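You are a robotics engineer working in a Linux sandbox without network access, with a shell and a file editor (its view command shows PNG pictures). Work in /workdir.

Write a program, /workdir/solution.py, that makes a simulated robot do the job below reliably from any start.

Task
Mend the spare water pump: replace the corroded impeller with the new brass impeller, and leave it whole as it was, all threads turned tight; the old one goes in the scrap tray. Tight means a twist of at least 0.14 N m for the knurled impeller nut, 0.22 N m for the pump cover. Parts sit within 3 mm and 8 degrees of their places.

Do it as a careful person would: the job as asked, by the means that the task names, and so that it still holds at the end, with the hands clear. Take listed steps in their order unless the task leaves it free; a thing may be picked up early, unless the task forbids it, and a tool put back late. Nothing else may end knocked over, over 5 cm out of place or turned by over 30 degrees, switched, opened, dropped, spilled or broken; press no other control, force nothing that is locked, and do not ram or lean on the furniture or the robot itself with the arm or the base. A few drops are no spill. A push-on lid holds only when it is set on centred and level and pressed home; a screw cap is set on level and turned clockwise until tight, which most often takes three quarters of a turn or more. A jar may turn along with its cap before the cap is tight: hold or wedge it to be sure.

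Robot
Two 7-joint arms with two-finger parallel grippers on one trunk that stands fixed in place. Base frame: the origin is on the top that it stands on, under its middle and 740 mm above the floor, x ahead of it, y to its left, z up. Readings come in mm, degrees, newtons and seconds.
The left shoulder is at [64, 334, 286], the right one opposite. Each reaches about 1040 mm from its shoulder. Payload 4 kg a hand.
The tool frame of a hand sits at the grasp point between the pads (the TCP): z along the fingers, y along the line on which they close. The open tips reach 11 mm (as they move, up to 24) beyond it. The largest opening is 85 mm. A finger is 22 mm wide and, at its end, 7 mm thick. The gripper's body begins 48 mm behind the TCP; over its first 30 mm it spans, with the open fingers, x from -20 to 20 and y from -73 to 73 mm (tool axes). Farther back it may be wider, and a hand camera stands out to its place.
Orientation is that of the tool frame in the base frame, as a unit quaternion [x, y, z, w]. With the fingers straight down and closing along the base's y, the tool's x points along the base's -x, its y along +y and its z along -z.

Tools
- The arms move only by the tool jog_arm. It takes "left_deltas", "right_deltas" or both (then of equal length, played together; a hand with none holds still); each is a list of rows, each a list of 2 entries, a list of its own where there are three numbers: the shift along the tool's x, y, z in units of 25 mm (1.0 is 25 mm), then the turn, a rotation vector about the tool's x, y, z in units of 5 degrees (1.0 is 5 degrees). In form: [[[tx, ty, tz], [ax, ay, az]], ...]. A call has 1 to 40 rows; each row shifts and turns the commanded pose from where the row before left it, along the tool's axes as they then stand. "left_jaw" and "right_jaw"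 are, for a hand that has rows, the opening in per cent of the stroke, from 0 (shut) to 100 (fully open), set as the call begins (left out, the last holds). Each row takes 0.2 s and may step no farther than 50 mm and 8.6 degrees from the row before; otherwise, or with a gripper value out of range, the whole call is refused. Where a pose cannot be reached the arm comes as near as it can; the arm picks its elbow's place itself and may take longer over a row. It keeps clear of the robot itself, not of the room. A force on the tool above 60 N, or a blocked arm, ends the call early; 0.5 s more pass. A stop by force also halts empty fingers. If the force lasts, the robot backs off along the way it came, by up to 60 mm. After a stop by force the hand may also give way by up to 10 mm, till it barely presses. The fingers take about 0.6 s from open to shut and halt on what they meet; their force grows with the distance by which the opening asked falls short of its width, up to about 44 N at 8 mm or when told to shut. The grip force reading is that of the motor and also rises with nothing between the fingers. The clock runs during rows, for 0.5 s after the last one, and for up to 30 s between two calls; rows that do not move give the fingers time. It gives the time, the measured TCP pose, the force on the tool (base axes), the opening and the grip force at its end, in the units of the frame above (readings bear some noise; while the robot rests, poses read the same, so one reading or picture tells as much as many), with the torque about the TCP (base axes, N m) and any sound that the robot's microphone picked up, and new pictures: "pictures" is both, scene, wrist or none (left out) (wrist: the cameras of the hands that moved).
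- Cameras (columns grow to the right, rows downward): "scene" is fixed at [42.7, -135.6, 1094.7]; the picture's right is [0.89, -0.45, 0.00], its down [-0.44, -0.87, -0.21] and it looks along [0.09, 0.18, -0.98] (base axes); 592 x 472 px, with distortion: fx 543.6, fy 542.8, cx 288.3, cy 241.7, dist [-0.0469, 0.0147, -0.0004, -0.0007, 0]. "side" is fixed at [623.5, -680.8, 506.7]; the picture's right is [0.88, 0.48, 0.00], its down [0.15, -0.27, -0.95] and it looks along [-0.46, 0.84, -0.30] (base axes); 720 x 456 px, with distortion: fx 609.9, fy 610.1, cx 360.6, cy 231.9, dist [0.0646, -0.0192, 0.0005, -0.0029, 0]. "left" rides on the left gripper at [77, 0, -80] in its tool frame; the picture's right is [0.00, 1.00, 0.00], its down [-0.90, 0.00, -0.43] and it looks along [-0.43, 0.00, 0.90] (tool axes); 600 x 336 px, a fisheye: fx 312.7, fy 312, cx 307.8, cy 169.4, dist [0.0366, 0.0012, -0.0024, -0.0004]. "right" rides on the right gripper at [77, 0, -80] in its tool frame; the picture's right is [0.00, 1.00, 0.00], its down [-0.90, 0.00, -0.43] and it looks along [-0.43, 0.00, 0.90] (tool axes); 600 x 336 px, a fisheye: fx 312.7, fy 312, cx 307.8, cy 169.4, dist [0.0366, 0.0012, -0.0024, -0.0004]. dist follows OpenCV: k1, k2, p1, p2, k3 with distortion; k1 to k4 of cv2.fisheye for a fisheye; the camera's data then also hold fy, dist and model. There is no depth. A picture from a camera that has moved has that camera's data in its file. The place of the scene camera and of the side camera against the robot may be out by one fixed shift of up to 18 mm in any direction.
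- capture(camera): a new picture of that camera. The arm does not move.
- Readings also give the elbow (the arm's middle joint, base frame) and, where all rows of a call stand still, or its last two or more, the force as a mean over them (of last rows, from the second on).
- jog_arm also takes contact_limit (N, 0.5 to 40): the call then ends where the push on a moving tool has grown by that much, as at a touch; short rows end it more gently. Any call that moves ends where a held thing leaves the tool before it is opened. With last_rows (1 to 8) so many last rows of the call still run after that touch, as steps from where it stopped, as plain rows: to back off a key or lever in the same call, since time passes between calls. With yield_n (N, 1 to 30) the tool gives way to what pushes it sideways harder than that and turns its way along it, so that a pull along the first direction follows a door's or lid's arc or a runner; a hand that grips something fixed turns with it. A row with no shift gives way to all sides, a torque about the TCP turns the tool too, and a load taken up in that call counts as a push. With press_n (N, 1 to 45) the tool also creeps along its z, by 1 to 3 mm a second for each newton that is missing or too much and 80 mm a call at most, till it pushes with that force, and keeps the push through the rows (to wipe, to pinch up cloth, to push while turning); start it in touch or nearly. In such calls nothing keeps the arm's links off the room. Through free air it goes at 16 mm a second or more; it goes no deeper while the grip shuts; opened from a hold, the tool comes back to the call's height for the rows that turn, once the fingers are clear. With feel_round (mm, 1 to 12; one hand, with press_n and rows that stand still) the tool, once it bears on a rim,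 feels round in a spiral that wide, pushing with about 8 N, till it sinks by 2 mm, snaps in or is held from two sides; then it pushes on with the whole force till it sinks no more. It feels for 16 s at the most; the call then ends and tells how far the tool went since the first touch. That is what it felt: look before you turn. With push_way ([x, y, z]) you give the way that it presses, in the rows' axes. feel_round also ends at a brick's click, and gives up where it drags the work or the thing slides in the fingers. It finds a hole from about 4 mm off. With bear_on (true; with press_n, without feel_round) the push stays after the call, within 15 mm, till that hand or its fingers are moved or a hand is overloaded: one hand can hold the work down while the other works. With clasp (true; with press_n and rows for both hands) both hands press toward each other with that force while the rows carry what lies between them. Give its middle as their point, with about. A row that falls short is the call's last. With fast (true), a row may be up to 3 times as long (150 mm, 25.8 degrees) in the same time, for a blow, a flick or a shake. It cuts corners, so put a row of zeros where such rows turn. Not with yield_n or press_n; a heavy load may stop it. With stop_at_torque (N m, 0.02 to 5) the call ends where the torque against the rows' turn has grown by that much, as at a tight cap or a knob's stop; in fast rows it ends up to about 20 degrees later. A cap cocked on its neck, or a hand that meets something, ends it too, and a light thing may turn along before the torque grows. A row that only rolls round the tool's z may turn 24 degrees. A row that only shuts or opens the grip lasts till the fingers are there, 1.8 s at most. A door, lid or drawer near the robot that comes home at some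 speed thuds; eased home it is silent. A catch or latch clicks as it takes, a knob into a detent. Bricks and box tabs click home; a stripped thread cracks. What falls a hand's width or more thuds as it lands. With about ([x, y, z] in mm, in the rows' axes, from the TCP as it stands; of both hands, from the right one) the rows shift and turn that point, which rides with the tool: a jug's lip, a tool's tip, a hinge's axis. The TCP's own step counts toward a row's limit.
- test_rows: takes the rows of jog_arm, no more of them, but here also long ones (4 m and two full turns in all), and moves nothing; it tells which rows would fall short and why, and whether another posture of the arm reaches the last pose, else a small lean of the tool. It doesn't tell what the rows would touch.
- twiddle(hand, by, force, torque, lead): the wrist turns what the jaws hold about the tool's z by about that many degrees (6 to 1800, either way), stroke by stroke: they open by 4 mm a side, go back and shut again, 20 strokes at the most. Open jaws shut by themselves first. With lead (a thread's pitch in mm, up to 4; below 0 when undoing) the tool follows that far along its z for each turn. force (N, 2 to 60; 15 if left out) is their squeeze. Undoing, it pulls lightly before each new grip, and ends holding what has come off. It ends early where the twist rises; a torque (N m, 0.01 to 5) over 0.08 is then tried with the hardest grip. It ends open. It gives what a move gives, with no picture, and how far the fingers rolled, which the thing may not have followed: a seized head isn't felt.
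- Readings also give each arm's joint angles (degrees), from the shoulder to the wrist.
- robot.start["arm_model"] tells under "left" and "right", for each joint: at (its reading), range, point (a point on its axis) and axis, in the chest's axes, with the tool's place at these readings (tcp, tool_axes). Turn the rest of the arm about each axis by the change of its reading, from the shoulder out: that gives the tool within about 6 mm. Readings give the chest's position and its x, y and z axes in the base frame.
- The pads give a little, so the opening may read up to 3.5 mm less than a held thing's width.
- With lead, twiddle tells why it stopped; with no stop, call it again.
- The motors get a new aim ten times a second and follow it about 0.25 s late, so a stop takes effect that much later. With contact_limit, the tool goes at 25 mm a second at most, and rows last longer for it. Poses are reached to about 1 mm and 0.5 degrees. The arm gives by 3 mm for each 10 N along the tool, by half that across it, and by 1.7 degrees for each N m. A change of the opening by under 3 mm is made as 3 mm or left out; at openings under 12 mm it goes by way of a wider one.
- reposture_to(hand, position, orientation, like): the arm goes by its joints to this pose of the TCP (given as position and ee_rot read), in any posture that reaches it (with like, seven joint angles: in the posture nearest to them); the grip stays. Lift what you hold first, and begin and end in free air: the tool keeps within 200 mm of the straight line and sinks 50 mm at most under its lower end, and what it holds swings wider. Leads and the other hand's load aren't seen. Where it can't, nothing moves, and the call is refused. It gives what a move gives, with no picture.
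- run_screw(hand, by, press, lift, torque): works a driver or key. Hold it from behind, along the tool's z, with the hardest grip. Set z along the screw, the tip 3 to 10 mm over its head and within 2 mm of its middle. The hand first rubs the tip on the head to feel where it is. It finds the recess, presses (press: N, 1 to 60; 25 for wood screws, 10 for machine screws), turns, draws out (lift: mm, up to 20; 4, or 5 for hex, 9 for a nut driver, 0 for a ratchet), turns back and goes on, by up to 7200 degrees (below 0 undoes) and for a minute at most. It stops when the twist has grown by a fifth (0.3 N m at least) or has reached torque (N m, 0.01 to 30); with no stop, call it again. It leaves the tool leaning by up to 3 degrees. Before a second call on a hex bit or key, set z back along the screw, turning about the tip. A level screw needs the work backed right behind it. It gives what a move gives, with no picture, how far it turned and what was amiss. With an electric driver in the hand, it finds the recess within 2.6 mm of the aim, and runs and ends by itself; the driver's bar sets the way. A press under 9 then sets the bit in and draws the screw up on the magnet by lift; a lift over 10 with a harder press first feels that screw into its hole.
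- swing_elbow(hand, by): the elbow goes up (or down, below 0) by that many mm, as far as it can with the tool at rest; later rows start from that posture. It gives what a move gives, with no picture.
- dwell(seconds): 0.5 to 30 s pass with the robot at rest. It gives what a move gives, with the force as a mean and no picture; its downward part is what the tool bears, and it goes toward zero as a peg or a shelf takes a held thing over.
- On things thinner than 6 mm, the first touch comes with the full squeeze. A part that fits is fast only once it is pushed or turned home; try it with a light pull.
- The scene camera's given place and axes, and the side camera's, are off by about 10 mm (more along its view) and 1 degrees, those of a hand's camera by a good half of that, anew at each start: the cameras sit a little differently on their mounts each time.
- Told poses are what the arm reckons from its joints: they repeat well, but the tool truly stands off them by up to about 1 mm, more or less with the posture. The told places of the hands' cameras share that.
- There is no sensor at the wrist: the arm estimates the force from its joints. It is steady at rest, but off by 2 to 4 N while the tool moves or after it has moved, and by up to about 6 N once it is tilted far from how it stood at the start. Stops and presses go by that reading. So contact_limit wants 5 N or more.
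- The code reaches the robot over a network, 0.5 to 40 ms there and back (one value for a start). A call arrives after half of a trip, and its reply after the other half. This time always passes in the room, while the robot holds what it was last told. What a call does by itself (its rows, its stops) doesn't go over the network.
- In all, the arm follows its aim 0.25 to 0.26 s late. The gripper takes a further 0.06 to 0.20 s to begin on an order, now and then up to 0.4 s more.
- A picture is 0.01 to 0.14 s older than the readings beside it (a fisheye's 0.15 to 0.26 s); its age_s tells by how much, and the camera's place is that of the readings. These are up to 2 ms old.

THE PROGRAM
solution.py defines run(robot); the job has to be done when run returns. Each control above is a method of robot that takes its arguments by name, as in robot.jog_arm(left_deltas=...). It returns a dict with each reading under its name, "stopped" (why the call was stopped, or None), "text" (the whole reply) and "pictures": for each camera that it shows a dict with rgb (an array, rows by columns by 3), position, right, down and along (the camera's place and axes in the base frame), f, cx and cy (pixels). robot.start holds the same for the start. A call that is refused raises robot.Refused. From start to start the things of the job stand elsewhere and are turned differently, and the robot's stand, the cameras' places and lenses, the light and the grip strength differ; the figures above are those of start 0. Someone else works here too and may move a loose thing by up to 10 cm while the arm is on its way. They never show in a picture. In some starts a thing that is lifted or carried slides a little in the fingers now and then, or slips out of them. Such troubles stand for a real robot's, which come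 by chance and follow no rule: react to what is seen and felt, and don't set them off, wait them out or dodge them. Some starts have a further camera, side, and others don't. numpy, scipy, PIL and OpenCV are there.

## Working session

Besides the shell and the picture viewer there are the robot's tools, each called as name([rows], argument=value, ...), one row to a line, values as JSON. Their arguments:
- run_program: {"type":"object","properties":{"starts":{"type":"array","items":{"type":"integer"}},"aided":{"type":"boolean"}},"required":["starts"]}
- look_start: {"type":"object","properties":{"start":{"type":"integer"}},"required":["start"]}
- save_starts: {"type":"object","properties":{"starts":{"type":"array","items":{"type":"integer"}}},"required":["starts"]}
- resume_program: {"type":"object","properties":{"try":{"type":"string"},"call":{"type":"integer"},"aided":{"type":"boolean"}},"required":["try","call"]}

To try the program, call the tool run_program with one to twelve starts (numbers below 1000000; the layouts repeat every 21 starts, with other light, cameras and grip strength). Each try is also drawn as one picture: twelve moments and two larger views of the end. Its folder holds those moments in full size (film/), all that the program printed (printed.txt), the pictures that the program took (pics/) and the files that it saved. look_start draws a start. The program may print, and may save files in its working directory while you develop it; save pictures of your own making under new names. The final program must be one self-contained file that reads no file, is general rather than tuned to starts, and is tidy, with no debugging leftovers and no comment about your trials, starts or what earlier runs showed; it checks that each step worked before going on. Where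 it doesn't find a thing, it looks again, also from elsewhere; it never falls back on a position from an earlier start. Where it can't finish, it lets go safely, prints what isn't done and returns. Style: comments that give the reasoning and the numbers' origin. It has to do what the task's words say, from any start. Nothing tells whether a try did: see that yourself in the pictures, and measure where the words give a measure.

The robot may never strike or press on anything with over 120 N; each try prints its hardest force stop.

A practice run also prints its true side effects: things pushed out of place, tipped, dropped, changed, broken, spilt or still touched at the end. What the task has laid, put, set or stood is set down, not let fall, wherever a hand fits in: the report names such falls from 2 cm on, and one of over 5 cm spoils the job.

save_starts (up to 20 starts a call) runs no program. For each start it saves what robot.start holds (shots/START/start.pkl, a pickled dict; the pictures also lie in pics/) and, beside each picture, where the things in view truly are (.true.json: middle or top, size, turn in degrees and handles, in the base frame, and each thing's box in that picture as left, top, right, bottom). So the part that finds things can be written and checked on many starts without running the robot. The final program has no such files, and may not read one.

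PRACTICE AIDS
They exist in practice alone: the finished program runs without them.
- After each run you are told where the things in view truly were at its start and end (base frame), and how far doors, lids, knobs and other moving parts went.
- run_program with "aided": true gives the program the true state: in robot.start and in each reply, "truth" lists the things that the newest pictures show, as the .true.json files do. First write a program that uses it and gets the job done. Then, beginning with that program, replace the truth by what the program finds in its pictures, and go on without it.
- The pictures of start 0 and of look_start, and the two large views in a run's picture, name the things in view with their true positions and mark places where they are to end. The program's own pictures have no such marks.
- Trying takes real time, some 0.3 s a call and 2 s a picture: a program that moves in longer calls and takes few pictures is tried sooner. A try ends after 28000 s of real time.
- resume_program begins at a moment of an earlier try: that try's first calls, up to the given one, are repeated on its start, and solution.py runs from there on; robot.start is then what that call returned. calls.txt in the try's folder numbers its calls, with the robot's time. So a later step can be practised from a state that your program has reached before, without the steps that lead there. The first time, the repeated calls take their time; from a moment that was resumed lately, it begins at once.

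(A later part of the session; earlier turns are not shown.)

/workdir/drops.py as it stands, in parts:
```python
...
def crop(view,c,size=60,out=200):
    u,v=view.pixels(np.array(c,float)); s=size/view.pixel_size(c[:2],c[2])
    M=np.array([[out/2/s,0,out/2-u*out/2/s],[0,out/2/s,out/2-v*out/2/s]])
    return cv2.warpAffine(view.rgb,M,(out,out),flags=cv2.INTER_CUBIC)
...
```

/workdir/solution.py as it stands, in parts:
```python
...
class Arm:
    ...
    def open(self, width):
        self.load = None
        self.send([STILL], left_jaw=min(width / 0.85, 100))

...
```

```bash
cd /workdir && sed -n 1260,1660p solution.py
```

```text
        self.note(self.new, view, xy, UP, 0)
        self.table.bare |= self.table.under([(xy, self.new.radius)], 10)

    def note(self, part, view, xy, axis, ground):
        """Takes down how a part lies. Unless it is propped up, one view tells its place and turn more finely."""
        if part is self.nut and axis @ part.axis < 0:  # it looks the same from both ends
            axis = -axis
        part.place, part.axis, part.ground = xy, axis, ground
        if part.tilted:
            if not part.propped:
                axes = [Rotation.from_rotvec(np.radians(turn) * UP).apply(axis) for turn in range(-9, 10, 3)]
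                _, part.place, part.axis, _ = posture([view], part, xy, 5, ground, axes)
            part.yaw = heading(part.axis)
        elif not part.propped and (axis[2] > 0 or part is self.nut):
            part.place = next((place for _, place in match(view, part.edges, xy, ground, 5)), xy)
            if part.square:  # the hub is an octagon with its corners on the square's axes
                part.yaw = square_yaw(view, part.place, ground + part.top, part.square)[0] + 22.5

    def spot(self, part):
        """Looks at a part from its standoff. False if it is not there, or the other impeller is."""
        view = self.look()
        fit, xy, axis, ground = posture([view], part, part.place, 35, part.ground, part.postures(), trust=0.06)
        twins = [other for other in self.parts if other.body == part.body and other is not part]
        seen = fit > 0.35 and not any(view.shows(twin, xy, ground + twin.top / 2) for twin in twins)
        if seen:
            self.note(part, view, xy, axis, ground)
        return seen

    def grounds(self, xy):
        """The heights that a part at xy may lie on, the likeliest first."""
        if apart(xy, self.tray) < TRAY_INSIDE:
            return [TRAY_FLOOR]
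        return [BOARD_TOP / 2, 0, BOARD_TOP] if apart(xy, self.axis) < BOARD_CORNER else [0]

    def may_lean(self, part, xy):
        """Whether a part at xy can touch the tray or the pump's board."""
        return min(apart(xy, self.tray) - TRAY_CORNER, apart(xy, self.axis) - BOARD_CORNER) < part.radius

    def lead(self, views, part, xy, reach, ground, propped=False):
        """A lead on a lost part, as `posture` gives it. A wrong one fits by up to 0.5, so what speaks against it
        is taken off: the table was not seen bare there, something fitted as well before, something else is there."""
        fit, xy, axis, _ = posture(views, part, xy, reach, ground, part.postures(propped))
        if fit > 0.3 and not self.table.bare[self.table.cell(xy)]:
            before = posture(self.before, part, xy, 3, ground, [axis])[0]
            fit -= (0.05 if self.may_lean(part, xy) else 0.15) + max(before - 0.2, 0)
        others = [(other.place, other.radius) for other in self.parts if not other.in_pump and other is not part]
        others += [(self.axis, PUMP_RADIUS), *product(self.feet, [90])]  # the hand cannot work nearer to the robot
        taken = any(apart(xy, place) < radius for place, radius in others)
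        return fit - 0.05 * propped - taken, xy, axis, ground  # of so many more tilts, one fits a little better

    def find_part(self, part, *given):
        """Finds a part on the table, however it lies, unless a given lead is better. Each view is searched
        on its own, and the best leads are then judged by all views."""
        def merit(lead):  # a miss there costs as much as being 500 from where the part was last
            return lead[0] - 0.1 * self.missed(lead[1]) - 0.0002 * apart(lead[1], part.place)

        views, leads, found = [], [], []
        for view in self.tour([part.place]):
            views.append(view)
            leads += [self.lead([view], part, xy, 20, self.grounds(xy)[0])
                      for xy in self.table.suspects(view, part) if apart(xy, self.axis) < 380]
            leads = sorted(leads, key=merit)[-8:]
            found = [self.lead(views, part, xy, 10, ground) for _, xy, _, _ in leads for ground in self.grounds(xy)]
            found.sort(key=merit)
            found += [self.lead(views, part, xy, 10, ground, propped=True)
                      for _, xy, _, ground in found[-3:] if self.may_lean(part, xy) and part is not self.nut]
            found += given
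            if len(views) > 1 and any(merit(lead) > 0.65 for lead in found):
                self.leave()
                break
        best = max((lead for lead in found if lead[0] > 0.3), key=merit, default=None)
        if not best or merit(best) < 0.2 or len(self.misses) > TRIES:
            raise Trouble(f"the {part.name} is nowhere to be seen")
        self.note(part, min(views, key=lambda view: apart(view.place, best[1])), *best[1:])

    def recover(self, part):
        """Finds a part that has slipped, been missed or been moved. It may have dropped back into the pump."""
        self.over_pump(HIGH)
        self.arm.open(85)
        views = []
        for yaw in np.linspace(*self.yaws, 3):
            self.over_pump(HIGH + 15, yaw)
            views.append(self.look())
        # A part on its seat fits by 0.7 or more, the head without it by 0.5 at most.
        part.in_pump = fit_on_seat(views, part, self.axis) > 0.58 and self.missed(self.axis, 8) < 2
        if not part.in_pump:
            fit, *lie = posture_in_head(views, part, self.axis)
            self.find_part(part, (fit + 0.2 * part.vanes, *lie))  # vanes blur the outline by that much

    # ----- taking and laying

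    def grasp(self, hold, depth):
        """Goes so far along the fingers, and shuts them. If their tips land, the part stands higher than thought."""
        arm, part = self.arm, hold.part
        if arm.slide(depth * arm.aim_axes[:, 2]):
            arm.travel([backed(arm.pose, 2 + tips(hold.width) - tips(hold.jaw))])
        arm.grip(hold)
        part.laid = False
        part.yaw += wrap(arm.yaw - part.yaw, 45)  # the pads turn it until they lie on its flats
        self.twist = arm.yaw - part.yaw

    def pick(self, part):
        """Takes a part from where it lies. It is looked at from close by first, since it may have been
        moved. If look after look shows it lying differently, it is in none of its usual postures."""
        arm, doubts = self.arm, 0
        while not part.propped and doubts + self.missed(part.place) < 4:
            way, hold = self.route_to(part) or (None, None)
            seen, place, axis = False, part.place, part.axis
            if way:
                arm.open(hold.jaw)
                self.set_out(way)
                seen = self.spot(part)
                turn = wrap(part.yaw - arm.yaw, 45)
                # The route holds for a small change only.
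                as_thought = apart(part.place, place) < 8 and part.axis @ axis > 0.95
                if seen and as_thought and abs(turn) < (20 if part.tilted else 8):
                    arm.travel([backed(hold.pose(part.place, part.ground, arm.yaw + turn, arm.lean), part.standoff)])
                    return self.grasp(hold, part.standoff)
                self.leave()
            elif part is self.cover and part.tilted and (route := self.route_to_disc(part)):  # it is too wide to span
                return self.fish(*route)
            doubts = doubts + 1 if seen else 0
            if not seen:
                self.misses.append((place, arm.yaw, 0))
                self.recover(part)
                if part.in_pump:
                    return self.take_out(part)
        return self.fish(*self.route_to_propped(part))

    def fish(self, way, hold):
        """Takes a part without a further look, which would not tell its tilt. A light pull is the check."""
        arm, part = self.arm, hold.part
        arm.open(hold.jaw)
        self.set_out(way)
        arm.settle()
        arm.travel(way[-1:])
        self.grasp(hold, part.standoff)
        if arm.slide(20 * UP, force=PULL):
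            arm.load = None
            raise Slip(f"the fingers caught something other than the {part.name}")

    def take_out(self, part):
        """Takes a part off the pump, unscrewing it if need be."""
        arm, hold = self.arm, Hold.on(part)
        arm.open(hold.jaw)
        self.over_pump(HIGH, self.yaws[0] if part.turns else self.pump_yaw(part.yaw, 45))
        arm.settle()
        foot = part.seat + part.loose * part.turns * part.pitch
        self.over_pump(foot + part.top + tips(0) + 12)
        self.grasp(hold, arm.aim[2] - foot - part.grip)
        if part.turns:
            self.unscrew(part)
        elif part is self.diffuser:
            part.seat_yaw = part.yaw
        if arm.slide_to(hold.carry - 12, step=5, force=PULL):
            arm.load = None
            raise Slip("what the fingers hold is stuck on the pump")
        part.in_pump, part.place, part.axis, part.ground = False, self.axis, UP, 0

    def take(self, part):
        if part.in_pump:
            self.take_out(part)
        elif not self.arm.load:
            self.pick(part)

    def lay(self, xy, ground, lean, chosen=False, again=False):
        """Sets the held part down there, and sees that it stays. False, and the part kept, if there is
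        no way, if something is under it, or if the hand has to get at it `again` and could not."""
        arm, hold, part = self.arm, self.arm.load, self.arm.load.part
        step = 45 if hold.straight else 15  # with a lean, only few yaws may be in reach
        for way, _ in self.routes([(hold, yaw, lean) for yaw in self.yaws_at(xy, arm.yaw, step)], xy, ground, chosen):
            if not again or self.route([hold.next_take(*way[-1][1:])], xy, ground, chosen):
                break
        else:
            return False
        self.set_out(way)
        # It may have slid in the fingers by up to 12, so from 18 up it goes straight down, so as not to skid.
        # A part that is held askew may hang lower yet.
        landed = not arm.slide(backed(way[-1], -part.standoff)[0] + 18 * UP - arm.aim) or hold.askew
        if landed:
            arm.slide(-38 * UP)
            arm.open(hold.jaw)
            part.place, part.ground, part.yaw, part.laid = xy, ground, arm.yaw - self.twist, True
            part.axis = part.settled(arm.axes @ hold.axis)
        arm.travel(way[-1:])
        if landed:
            seen = self.spot(part)
            self.leave()
            if not seen:
                self.find_part(part)
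        return landed

    def lay_aside(self):
        """Lays the held part on bare table. Failing a place where it can be taken up well, any will do for now."""
        hold, part = self.arm.load, self.arm.load.part
        for lean, again in [*product(hold.leans, [True]), (0, False)]:
            for xy in islice(self.table.spots(self.things(but=part), part.radius, self.arm.place), 25):
                if self.lay(xy, 0, lean, chosen=True, again=again):
                    return
        raise Trouble(f"there is no room to lay the {part.name}")

    def seat(self, part):
        """Lowers the held part into the pump and lets go. False, and the part kept, if it does not go in."""
        arm, hold = self.arm, self.arm.load
        rest = part.seat + part.turns * part.pitch + part.grip

        def is_in():  # a part that misses stops at least 4 too high
            return arm.place[2] < rest + 2

        self.leave()
        arm.settle()
        self.over_pump(hold.carry - 10, arm.yaw if part.turns else self.pump_yaw(part.seat_yaw + self.twist, 90))
        arm.slide_to(rest - 7, force=10)
        felt = not is_in()
        if felt:
            arm.press([STILL] * 2, press_n=8, feel_round=4)
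        if not is_in() and part.square:  # on the shaft but turned a little: rock it by 10 degrees each way
            arm.press([[[0, 0, 0], [0, 0, 0.4 * way]] for way in [1] * 5 + [-1] * 10 + [1] * 5], press_n=6)
        if part is self.nut and arm.place[2] < rest - 4:  # upside down, it passes over the thread without catching
            hold.axis = -hold.axis
        part.in_pump = is_in() and hold.straight
        if part.in_pump:
            arm.open(hold.jaw)
        if felt:
            arm.come_free(hold.carry)
        if felt or not part.in_pump:
            self.over_pump(hold.carry)
        return part.in_pump

    # ----- threads

    def regrip(self, part, yaw, turns_off):
        """Takes a new hold on a threaded part that is so many turns from tight."""
        hold = Hold.on(part)
        self.arm.open(hold.jaw)
        self.arm.roll(yaw)
        self.over_pump(part.seat + part.grip + part.pitch * np.clip(turns_off, 0, part.turns))
        self.arm.grip(hold)

    def unscrew(self, part):
        """Strokes anticlockwise, from a grip at the stroke's start, until a light pull lifts the part.
        The arm's give takes up the rise within a stroke."""
        arm, (low, high) = self.arm, self.yaws
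        turned = part.loose * part.turns
        while turned < part.turns + 3:
            self.feel_axis()
            arm.roll(high)
            self.feel_axis()
            self.refine_axis()
            turned += (high - low) / 360
            if turned > part.turns - 0.3:
                part.loose = True
                if not arm.slide(10 * UP, step=2, force=PULL):
                    self.twist = arm.yaw - part.yaw
                    return
            self.regrip(part, low, turned)
        raise Trouble(f"the {part.name} does not come off")

    def screw_on(self, part):
        """Strokes clockwise until the part is tight. False if it never is.

        The full grip is the torque limiter: at 0.5 N m on the nut and 1 N m on the cover, well over what
        is asked, the flats begin to prise the fingers apart. The opening shows that far more surely than
        the noisy torque reading does, so both are asked for, in steps of 6 degrees near the thread's end."""
        arm, (low, high) = self.arm, self.yaws
        turned, start = 0, arm.yaw  # the first grip is on the flats that it was brought by
        while turned < part.turns + 2:
            self.regrip(part, start, part.turns - turned)
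            arm.move(arm.aim - (0.5 + part.pitch * (start - low) / 360) * UP)  # a light push all through the stroke
            arm.roll(max(start - 360 * max(part.turns - 0.2 - turned, 0), low))
            narrowest, twist = arm.width, 0
            while arm.yaw > low + 1:
                arm.roll(max(arm.yaw - 6, low))
                narrowest, twist = min(narrowest, arm.width), max(twist, arm.read["left_ft_torque"][2])
                if arm.width > narrowest + 0.5 and twist > 2 * part.tight:
                    print(f"The {part.name} is tight: {twist:.2f} N m.")
                    return True
            turned, start = turned + (start - low) / 360, high
        return False

    def stands_home(self, part):
        """Feels the height of a part's top with the shut fingertips: a cocked one jams tight too high."""
        arm, top = self.arm, part.seat + part.top + tips(0)
        arm.open(arm.load.jaw)
        self.over_pump(top + 10)
        arm.open(0)
        home = arm.slide_to(top - 6, step=2) and arm.place[2] < top + 2
        self.over_pump(top + 10)
        return home

    # ----- the steps

    def put_aside(self, part):
        """Done once the part has been set down on the table. One that fell there is taken up again, for
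        what was made out from afar may be something else, and the part still in the pump's head."""
        if part.laid and not (part.ground or part.propped):
            return True
        self.take(part)
        self.lay_aside()
        return False

    def scrap(self, part):
        """Done once the part has been set down and seen within the tray, whose sides are 47 from its middle."""
        self.find_tray()
        if part.laid and apart(part.place, self.tray) < 35:
            return True
        self.take(part)
        if not any(self.lay(self.tray, TRAY_FLOOR, lean) for lean in self.arm.load.leans):
            self.lay_aside()
        return False

    def check_scrap(self):
        self.misses = []
        self.find_part(self.old)
        self.persist(self.scrap, self.old)

    def refit(self, part):
        """Done once the part has gone down to its seat and, if it has a thread, is tight."""
        self.take(part)
        if part.propped or not self.arm.load.straight or not self.seat(part):  # a new, straight grip is needed
            self.lay_aside()
            return False
        home = not part.turns or (self.screw_on(part) and self.stands_home(part))
        self.arm.open(Hold.on(part).jaw)
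        self.over_pump(HIGH)
        return home

    def persist(self, attempt, part):
        """Makes an attempt until it says that it is done."""
        arm, lost, self.misses = self.arm, False, []
        for _ in range(TRIES):
            try:
                self.get_back()
                if lost:
                    self.recover(part)
                    lost = False
                if attempt(part):
                    return
            except Slip as slip:
                print(f"Looking again: {slip}.")
                arm.take_measured()
                if not arm.load:
                    self.misses.append(arm.pose)
                arm.open(arm.width + 2 * Hold.room)
                part.place, part.in_pump, lost = arm.place[:2], False, True
            except Blocked as block:
                print(f"Trying another way: {block}.")
                self.shut += self.way[-1:]
        raise Trouble(f"{TRIES} tries with the {part.name} have failed")

    def steps(self):
        """As (name, method, its arguments)."""
        return [
            ("fold the right arm away", self.fold_right_arm),
            ("find the pump", self.find_pump),
            ("look round the table", self.map_table),
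            ("find the scrap tray", self.find_tray),
            ("find the brass impeller", self.find_impeller),
            ("unscrew the cover", self.persist, self.put_aside, self.cover),
            ("lift out the diffuser ring", self.persist, self.put_aside, self.diffuser),
            ("unscrew the nut", self.persist, self.put_aside, self.nut),
            ("find the shaft", self.find_shaft),
            ("put the corroded impeller in the scrap tray", self.persist, self.scrap, self.old),
            ("fit the brass impeller", self.persist, self.refit, self.new),
            ("screw the nut tight", self.persist, self.refit, self.nut),
            ("put the diffuser ring back", self.persist, self.refit, self.diffuser),
            ("screw the cover tight", self.persist, self.refit, self.cover),
            ("see that the corroded impeller is still in the tray", self.check_scrap),
            ("lift the hand clear", self.over_pump, SURVEY)]

    def let_go(self):
        """Sets down what is held on whatever is under it, and goes up."""
        arm = self.arm
        arm.take_measured()
        if arm.load:
            arm.slide_to(0)
            arm.open(arm.load.jaw)
        with suppress(Trouble):  # failing that, it goes up from where it is
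            self.get_back()
        arm.slide_to(max(arm.aim[2], SURVEY))


def run(robot):
    job = Job(robot)
    steps = job.steps()
    for done, (_, step, *arguments) in enumerate(steps):
        try:
            step(*arguments)
        except (Trouble, robot.Refused) as trouble:
            print(f"Stopped: {trouble}. Not done: {'; '.join(name for name, *_ in steps[done:])}.")
            try:
                job.let_go()
            except (Trouble, robot.Refused) as further:
                print(f"The hand could not be cleared: {further}.")
            return
    print("The pump is mended.")
```

run_program(starts=[1024,1025,1026,1027,1028,1029,1030,1031,1032,1033,1034,1035], aided=false)

```text
start 1024: the program ran to its end; ended at 939 s after 906 calls; force stops 0; side effects: none; picture: runs/064_start1024/film.png
truly, at the start (base frame, mm): new brass impeller middle [174.0, -321.0, 12.0], turned -37.0 degrees; pump cover middle [20.0, -200.0, 169.0], turned 0.0 degrees; scrap tray top [210.0, -180.0, 4.0], turned -90.0 degrees; leaflet middle [309.0, 13.0, 133.0], turned -7.0 degrees; yoke middle [386.0, -195.0, 19.0], turned 0.0 degrees; feed auger middle [465.0, -324.0, 24.0], turned 0.0 degrees; small enamel cup middle [490.0, -230.0, 17.0], turned 0.0 degrees
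truly, at the end (base frame, mm): new brass impeller middle [20.0, -200.0, 140.0], turned 0.0 degrees; pump cover middle [20.0, -200.0, 169.0], turned -46.0 degrees; corroded impeller middle [208.0, -176.0, 16.0], turned 0.0 degrees; scrap tray top [210.0, -180.0, 4.0], turned -90.0 degrees; scrap tray middle [210.0, -180.0, 11.0], turned 0.0 degrees; leaflet middle [309.0, 13.0, 133.0], turned -7.0 degrees
The impeller nut is tight: 0.42 N m.
The pump cover is tight: 0.85 N m.
The pump is mended.

start 1025: the program ran to its end; ended at 727 s after 508 calls; force stops 0; side effects: none; picture: runs/064_start1025/film.png
truly, at the start (base frame, mm): new brass impeller middle [288.0, -93.0, 12.0], turned 112.0 degrees; pump cover middle [150.0, -130.0, 169.0], turned 90.0 degrees; scrap tray top [130.0, 60.0, 4.0], turned 0.0 degrees; fridge right door middle [263.0, -811.0, 537.0], turned to 0.0 degrees (shut 0.0, open 110.0)
truly, at the end (base frame, mm): new brass impeller middle [150.0, -130.0, 140.0], turned -1.0 degrees; pump cover middle [150.0, -130.0, 169.0], turned -91.0 degrees; corroded impeller middle [132.0, 58.0, 16.0], turned 45.0 degrees; scrap tray top [130.0, 60.0, 4.0], turned 0.0 degrees; scrap tray middle [130.0, 60.0, 11.0], turned 90.0 degrees
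truly, parts that move: fridge right door turns from 0 (shut) to 110 (open) degrees: 0 at the start, 0 to 0 on the way, 0 at the end
The impeller nut is tight: 0.49 N m.
The pump cover is tight: 1.07 N m.
The pump is mended.

start 1026: the program ran to its end; ended at 888 s after 784 calls; force stops 0; side effects: none; picture: runs/064_start1026/film.png
truly, at the start (base frame, mm): new brass impeller middle [157.0, -326.0, 12.0], turned -17.0 degrees; pump cover middle [20.0, -200.0, 169.0], turned 0.0 degrees; scrap tray top [210.0, -180.0, 4.0], turned -90.0 degrees; leaflet middle [332.0, 48.0, 133.0], turned -16.0 degrees; feed auger middle [465.0, -324.0, 24.0], turned 0.0 degrees; grinding ring middle [608.0, -327.0, 37.0], turned 0.0 degrees
truly, at the end (base frame, mm): new brass impeller middle [20.0, -200.0, 140.0], turned 91.0 degrees; pump cover middle [20.0, -200.0, 169.0], turned -46.0 degrees; corroded impeller middle [208.0, -179.0, 16.0], turned 0.0 degrees; scrap tray top [210.0, -180.0, 4.0], turned -90.0 degrees; scrap tray middle [210.0, -180.0, 11.0], turned 0.0 degrees
The impeller nut is tight: 0.37 N m.
The pump cover is tight: 0.89 N m.
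The pump is mended.

start 1027: the program ran to its end; ended at 707 s after 508 calls; force stops 0; side effects: none; picture: runs/064_start1027/film.png
truly, at the start (base frame, mm): new brass impeller middle [279.0, 12.0, 12.0], turned 82.0 degrees; pump cover middle [150.0, -130.0, 169.0], turned 90.0 degrees; scrap tray top [130.0, 60.0, 4.0], turned 0.0 degrees
truly, at the end (base frame, mm): new brass impeller middle [150.0, -130.0, 140.0], turned 2.0 degrees; pump cover middle [150.0, -130.0, 169.0], turned 180.0 degrees; corroded impeller middle [132.0, 59.0, 16.0], turned 135.0 degrees; scrap tray top [130.0, 60.0, 4.0], turned 0.0 degrees; scrap tray middle [130.0, 60.0, 11.0], turned 90.0 degrees
The impeller nut is tight: 0.30 N m.
The pump cover is tight: 0.76 N m.
The pump is mended.

start 1028: the program ran to its end; ended at 948 s after 794 calls; force stops 0; side effects: none; picture: runs/064_start1028/film.png
truly, at the start (base frame, mm): new brass impeller middle [209.0, -305.0, 12.0], turned 0.0 degrees; pump cover middle [20.0, -200.0, 169.0], turned 0.0 degrees; scrap tray top [210.0, -180.0, 4.0], turned -90.0 degrees; leaflet middle [364.0, 90.0, 133.0], turned 16.0 degrees; yoke middle [386.0, -195.0, 19.0], turned 0.0 degrees; small enamel cup middle [490.0, -230.0, 17.0], turned 0.0 degrees; feed auger middle [465.0, -324.0, 24.0], turned 0.0 degrees; grinding ring middle [609.0, -327.0, 37.0], turned 0.0 degrees; scrap tray middle [210.0, -180.0, 11.0], turned 0.0 degrees
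truly, at the end (base frame, mm): new brass impeller middle [20.0, -200.0, 140.0], turned 0.0 degrees; pump cover middle [20.0, -200.0, 169.0], turned 12.0 degrees; corroded impeller middle [207.0, -182.0, 16.0], turned 0.0 degrees; scrap tray top [210.0, -180.0, 4.0], turned -90.0 degrees; scrap tray middle [210.0, -180.0, 11.0], turned 0.0 degrees
The impeller nut is tight: 0.36 N m.
Looking again: the pump cover slipped from the fingers.
The pump cover is tight: 0.80 N m.
The pump is mended.

start 1029: the program ran to its end; ended at 779 s after 537 calls; force stops 0; side effects: none; picture: runs/064_start1029/film.png
truly, at the start (base frame, mm): new brass impeller middle [262.0, -32.0, 12.0], turned 66.0 degrees; pump cover middle [150.0, -130.0, 169.0], turned 90.0 degrees; scrap tray top [130.0, 60.0, 4.0], turned 0.0 degrees
truly, at the end (base frame, mm): new brass impeller middle [150.0, -130.0, 140.0], turned -1.0 degrees; pump cover middle [150.0, -130.0, 169.0], turned 177.0 degrees; corroded impeller middle [137.0, 59.0, 16.0], turned 45.0 degrees; scrap tray top [130.0, 60.0, 4.0], turned 0.0 degrees; scrap tray middle [130.0, 60.0, 11.0], turned 90.0 degrees
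The impeller nut is tight: 0.30 N m.
Looking again: the fingers missed the pump cover.
The pump cover is tight: 1.21 N m.
The pump is mended.

start 1030: the program ran to its end; ended at 779 s after 538 calls; force stops 0; side effects: none; picture: runs/064_start1030/film.png
truly, at the start (base frame, mm): new brass impeller middle [254.0, -56.0, 12.0], turned 65.0 degrees; pump cover middle [150.0, -130.0, 169.0], turned 90.0 degrees; scrap tray top [130.0, 60.0, 4.0], turned 0.0 degrees
truly, at the end (base frame, mm): new brass impeller middle [150.0, -130.0, 140.0], turned 0.0 degrees; pump cover middle [150.0, -130.0, 169.0], turned 180.0 degrees; corroded impeller middle [134.0, 59.0, 16.0], turned 45.0 degrees; scrap tray top [130.0, 60.0, 4.0], turned 0.0 degrees; scrap tray middle [130.0, 60.0, 11.0], turned 90.0 degrees; leaflet middle [-211.0, -18.0, 133.0], turned 75.0 degrees
The impeller nut is tight: 0.39 N m.
The pump cover is tight: 0.87 N m.
The pump is mended.

start 1031: the program ran to its end; ended at 884 s after 735 calls; force stops 0; side effects: none; picture: runs/064_start1031/film.png
truly, at the start (base frame, mm): new brass impeller middle [244.0, -289.0, 12.0], turned -33.0 degrees; pump cover middle [20.0, -200.0, 169.0], turned 0.0 degrees; scrap tray top [210.0, -180.0, 4.0], turned -90.0 degrees; leaflet middle [334.0, 123.0, 133.0], turned -17.0 degrees; yoke middle [386.0, -195.0, 19.0], turned 0.0 degrees; small enamel cup middle [490.0, -230.0, 17.0], turned 0.0 degrees
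truly, at the end (base frame, mm): new brass impeller middle [20.0, -200.0, 140.0], turned 1.0 degrees; pump cover middle [20.0, -200.0, 169.0], turned -135.0 degrees; corroded impeller middle [209.0, -178.0, 16.0], turned 1.0 degrees; scrap tray top [210.0, -180.0, 4.0], turned -90.0 degrees; scrap tray middle [210.0, -180.0, 11.0], turned 0.0 degrees
The impeller nut is tight: 0.31 N m.
The pump cover is tight: 0.69 N m.
The pump is mended.

start 1032: the program ran to its end; ended at 869 s after 732 calls; force stops 0; side effects: none; picture: runs/064_start1032/film.png
truly, at the start (base frame, mm): new brass impeller middle [168.0, -278.0, 12.0], turned 5.0 degrees; pump cover middle [20.0, -200.0, 169.0], turned 0.0 degrees; scrap tray top [210.0, -180.0, 4.0], turned -90.0 degrees; leaflet middle [370.0, 91.0, 133.0], turned 9.0 degrees; yoke middle [386.0, -195.0, 19.0], turned 0.0 degrees; small enamel cup middle [490.0, -230.0, 17.0], turned 0.0 degrees
truly, at the end (base frame, mm): new brass impeller middle [20.0, -200.0, 140.0], turned 1.0 degrees; pump cover middle [20.0, -200.0, 169.0], turned -46.0 degrees; corroded impeller middle [210.0, -179.0, 16.0], turned 0.0 degrees; scrap tray top [210.0, -180.0, 4.0], turned -90.0 degrees; scrap tray middle [210.0, -180.0, 11.0], turned 0.0 degrees
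The impeller nut is tight: 0.46 N m.
The pump cover is tight: 1.11 N m.
The pump is mended.

start 1033: the program ran to its end; ended at 873 s after 745 calls; force stops 0; side effects: none; picture: runs/064_start1033/film.png
truly, at the start (base frame, mm): new brass impeller middle [205.0, -289.0, 12.0], turned -4.0 degrees; pump cover middle [20.0, -200.0, 169.0], turned 0.0 degrees; scrap tray top [210.0, -180.0, 4.0], turned -90.0 degrees; leaflet middle [294.0, 67.0, 133.0], turned 18.0 degrees; yoke middle [386.0, -195.0, 19.0], turned 0.0 degrees; small enamel cup middle [490.0, -230.0, 17.0], turned 0.0 degrees
truly, at the end (base frame, mm): new brass impeller middle [20.0, -200.0, 140.0], turned 0.0 degrees; pump cover middle [20.0, -200.0, 169.0], turned 44.0 degrees; corroded impeller middle [208.0, -181.0, 16.0], turned 0.0 degrees; scrap tray top [210.0, -180.0, 4.0], turned -90.0 degrees; scrap tray middle [210.0, -180.0, 11.0], turned 0.0 degrees
The impeller nut is tight: 0.29 N m.
The pump cover is tight: 0.76 N m.
The pump is mended.

start 1034: the program ran to its end; ended at 789 s after 529 calls; force stops 0; side effects: none; picture: runs/064_start1034/film.png
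truly, at the start (base frame, mm): new brass impeller middle [287.0, -67.0, 12.0], turned 85.0 degrees; pump cover middle [150.0, -130.0, 169.0], turned 90.0 degrees; scrap tray top [130.0, 60.0, 4.0], turned 0.0 degrees
truly, at the end (base frame, mm): new brass impeller middle [150.0, -130.0, 140.0], turned 1.0 degrees; pump cover middle [150.0, -130.0, 169.0], turned -91.0 degrees; corroded impeller middle [131.0, 59.0, 16.0], turned 135.0 degrees; scrap tray top [130.0, 60.0, 4.0], turned 0.0 degrees; scrap tray middle [130.0, 60.0, 11.0], turned 90.0 degrees; leaflet middle [-213.0, -16.0, 133.0], turned 84.0 degrees
The impeller nut is tight: 0.52 N m.
The pump cover is tight: 0.57 N m.
The pump is mended.

start 1035: the program ran to its end; ended at 863 s after 735 calls; force stops 0; side effects: none; picture: runs/064_start1035/film.png
truly, at the start (base frame, mm): new brass impeller middle [185.0, -283.0, 12.0], turned -2.0 degrees; pump cover middle [20.0, -200.0, 169.0], turned 0.0 degrees; scrap tray top [210.0, -180.0, 4.0], turned -90.0 degrees; leaflet middle [322.0, 116.0, 133.0], turned -8.0 degrees; yoke middle [386.0, -195.0, 19.0], turned 0.0 degrees; small enamel cup middle [490.0, -230.0, 17.0], turned 0.0 degrees; feed auger middle [465.0, -324.0, 24.0], turned 0.0 degrees; grinding ring middle [608.0, -327.0, 37.0], turned 0.0 degrees; scrap tray middle [210.0, -180.0, 11.0], turned 0.0 degrees
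truly, at the end (base frame, mm): new brass impeller middle [20.0, -200.0, 140.0], turned 0.0 degrees; pump cover middle [20.0, -200.0, 169.0], turned -137.0 degrees; corroded impeller middle [206.0, -182.0, 16.0], turned 1.0 degrees; scrap tray top [210.0, -180.0, 4.0], turned -90.0 degrees; scrap tray middle [210.0, -180.0, 11.0], turned 0.0 degrees
The impeller nut is tight: 0.30 N m.
The pump cover is tight: 0.65 N m.
The pump is mended.
```

View /workdir/runs/064_start1028/film.png

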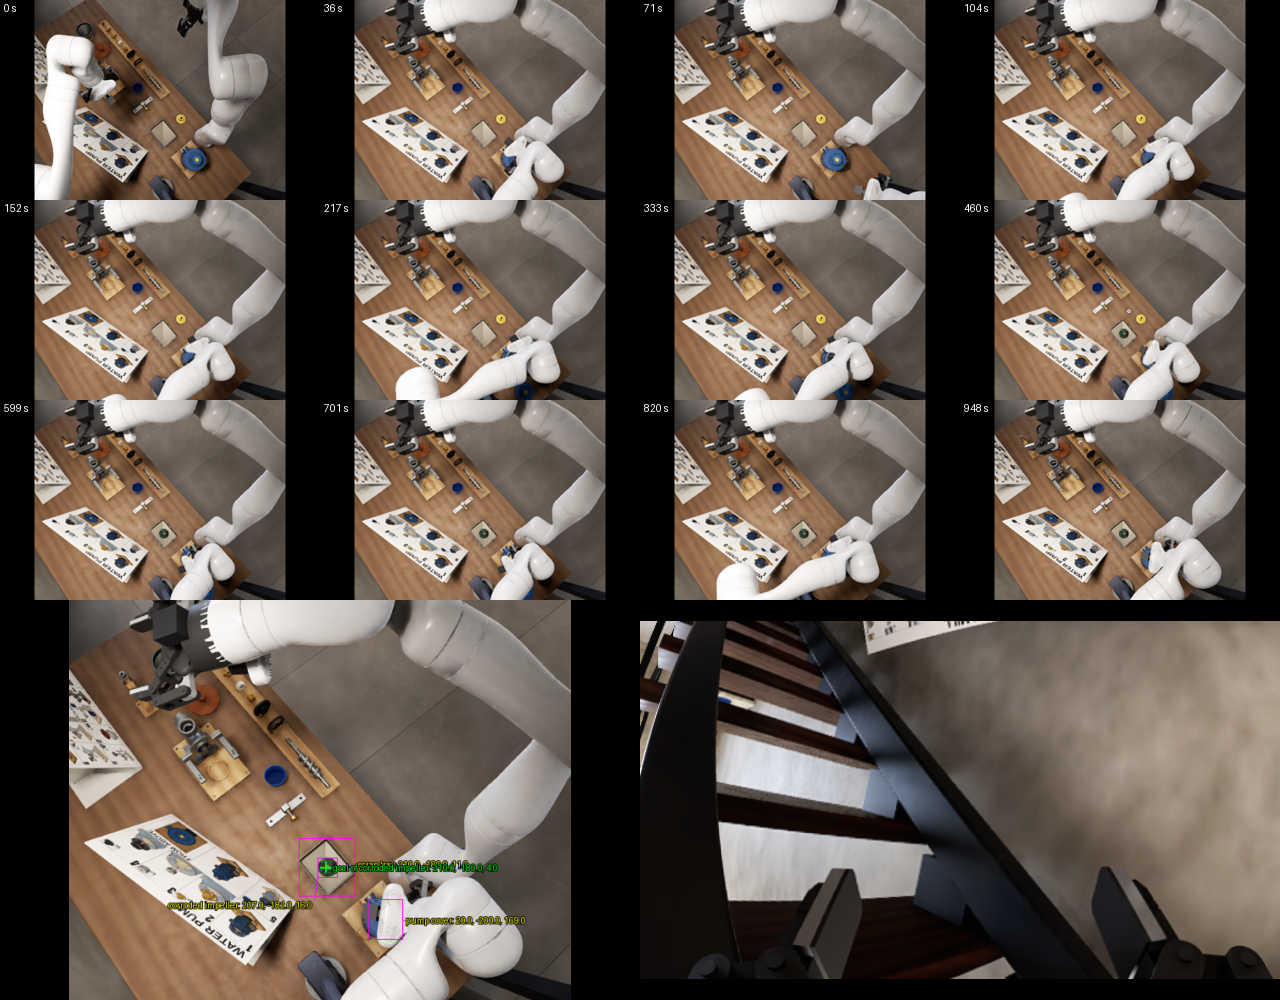

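View /workdir/runs/064_start1029/film.png

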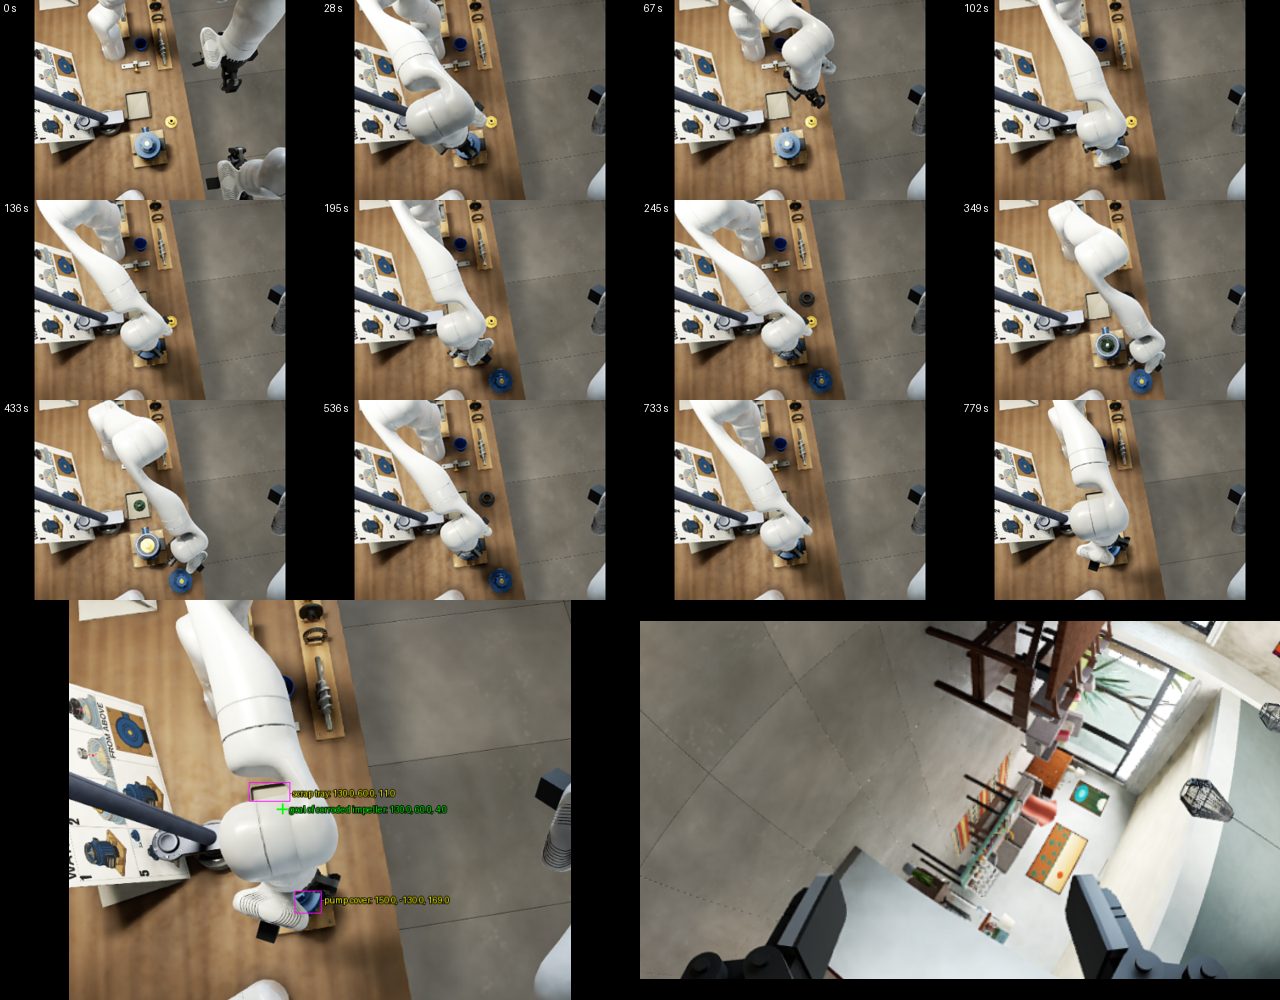

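```bash
cd /workdir && cmp solution.py solution_063.py && echo unchanged && cat runs/06[34]_start10*/printed.txt | grep -c "is mended"; grep -c "slipped" runs/06[34]_start10*/printed.txt | grep -v ":0"; grep -l "missed" runs/06[34]_start10*/printed.txt; cat runs/06[34]_start10*/printed.txt | grep "nut is tight" | awk '{print $6}' | sort -n | sed -n '1p;$p'; cat runs/06[34]_start10*/printed.txt | grep "cover is tight" | awk '{print $6}' | sort -n | sed -n '1p;$p'; python3 - <<'E'
import glob
from PIL import Image
fs=sorted(glob.glob('runs/06[34]_start10*/film.png'))
W,H=320,255
sheet=Image.new('RGB',(6*W,4*H))
for i,f in enumerate(fs):
    im=Image.open(f).convert('RGB').crop((68,600,572,1000)).resize((W,H))
    sheet.paste(im,((i%6)*W,(i//6)*H))
sheet.save('ends_063_064.png'); print(len(fs))
E
```

```text
unchanged
24
runs/063_start1013/printed.txt:1
runs/063_start1015/printed.txt:3
runs/063_start1017/printed.txt:1
runs/063_start1019/printed.txt:2
runs/063_start1023/printed.txt:1
runs/064_start1028/printed.txt:1
runs/064_start1029/printed.txt
0.29
0.52
0.57
1.42
24
```

View /workdir/ends_063_064.png

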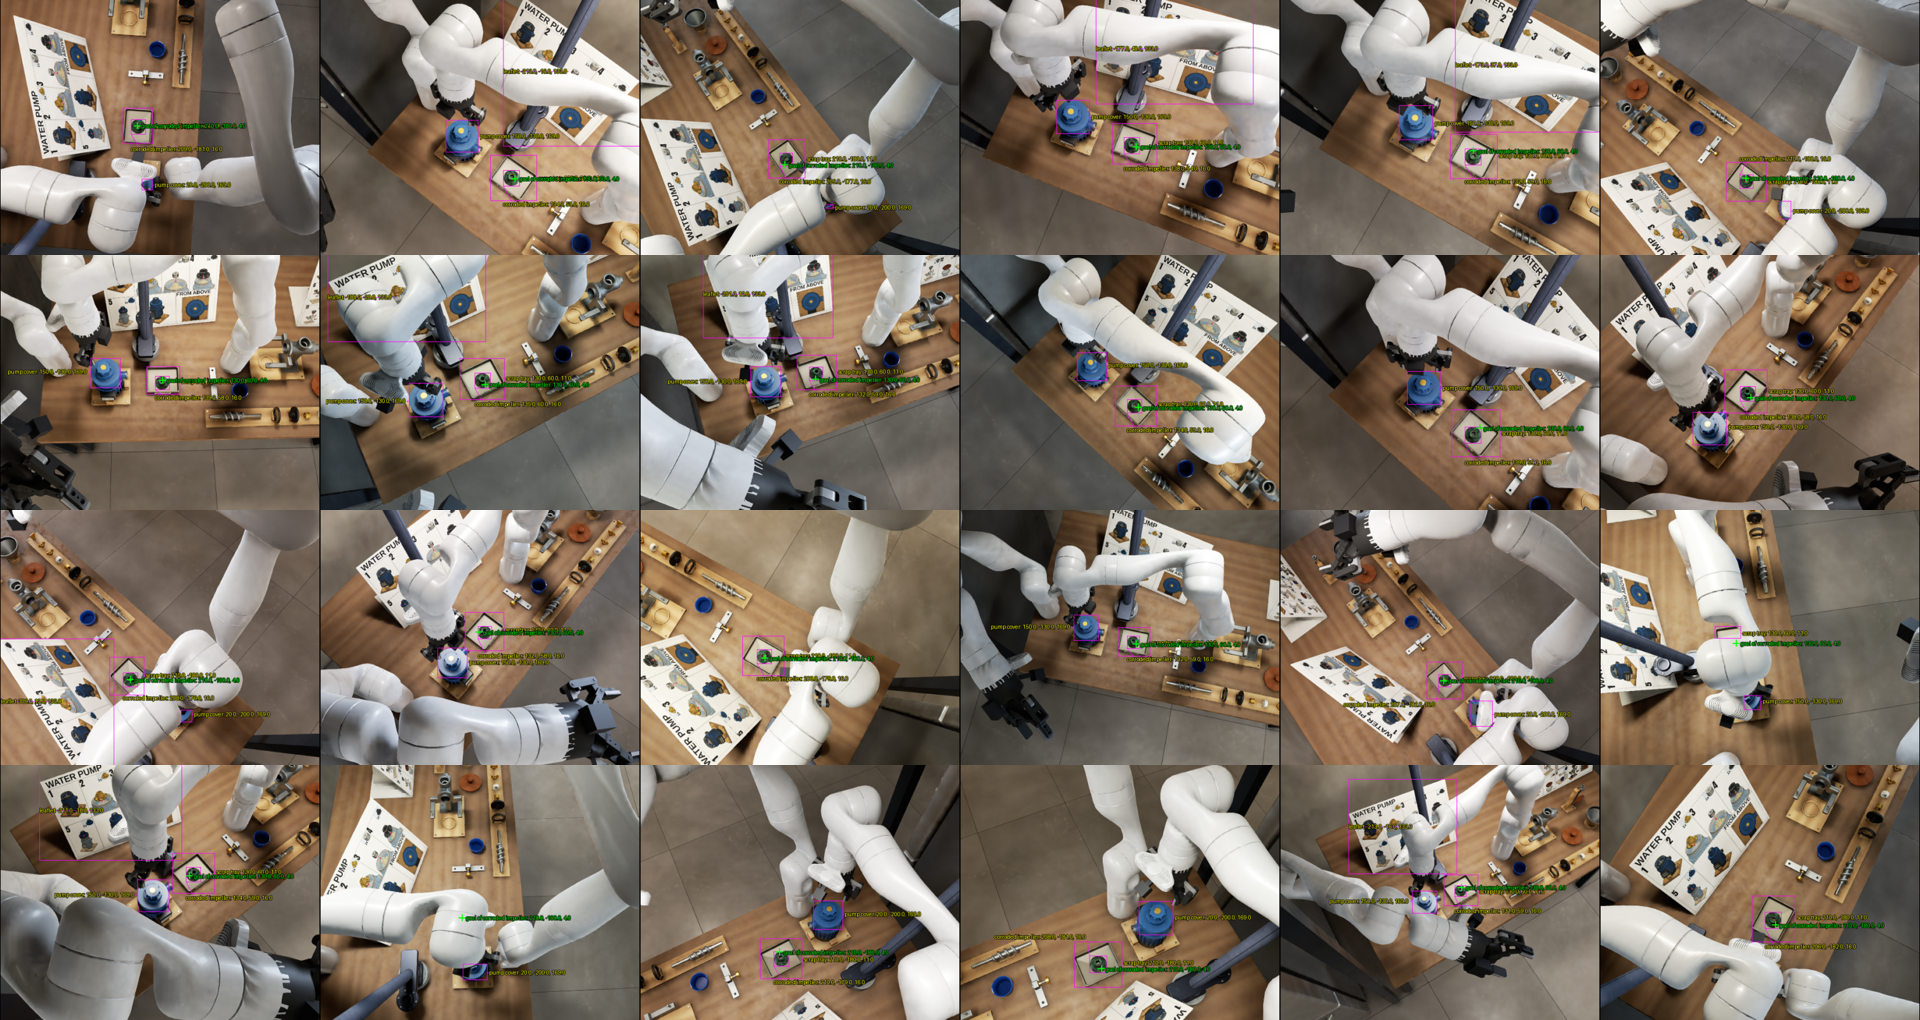

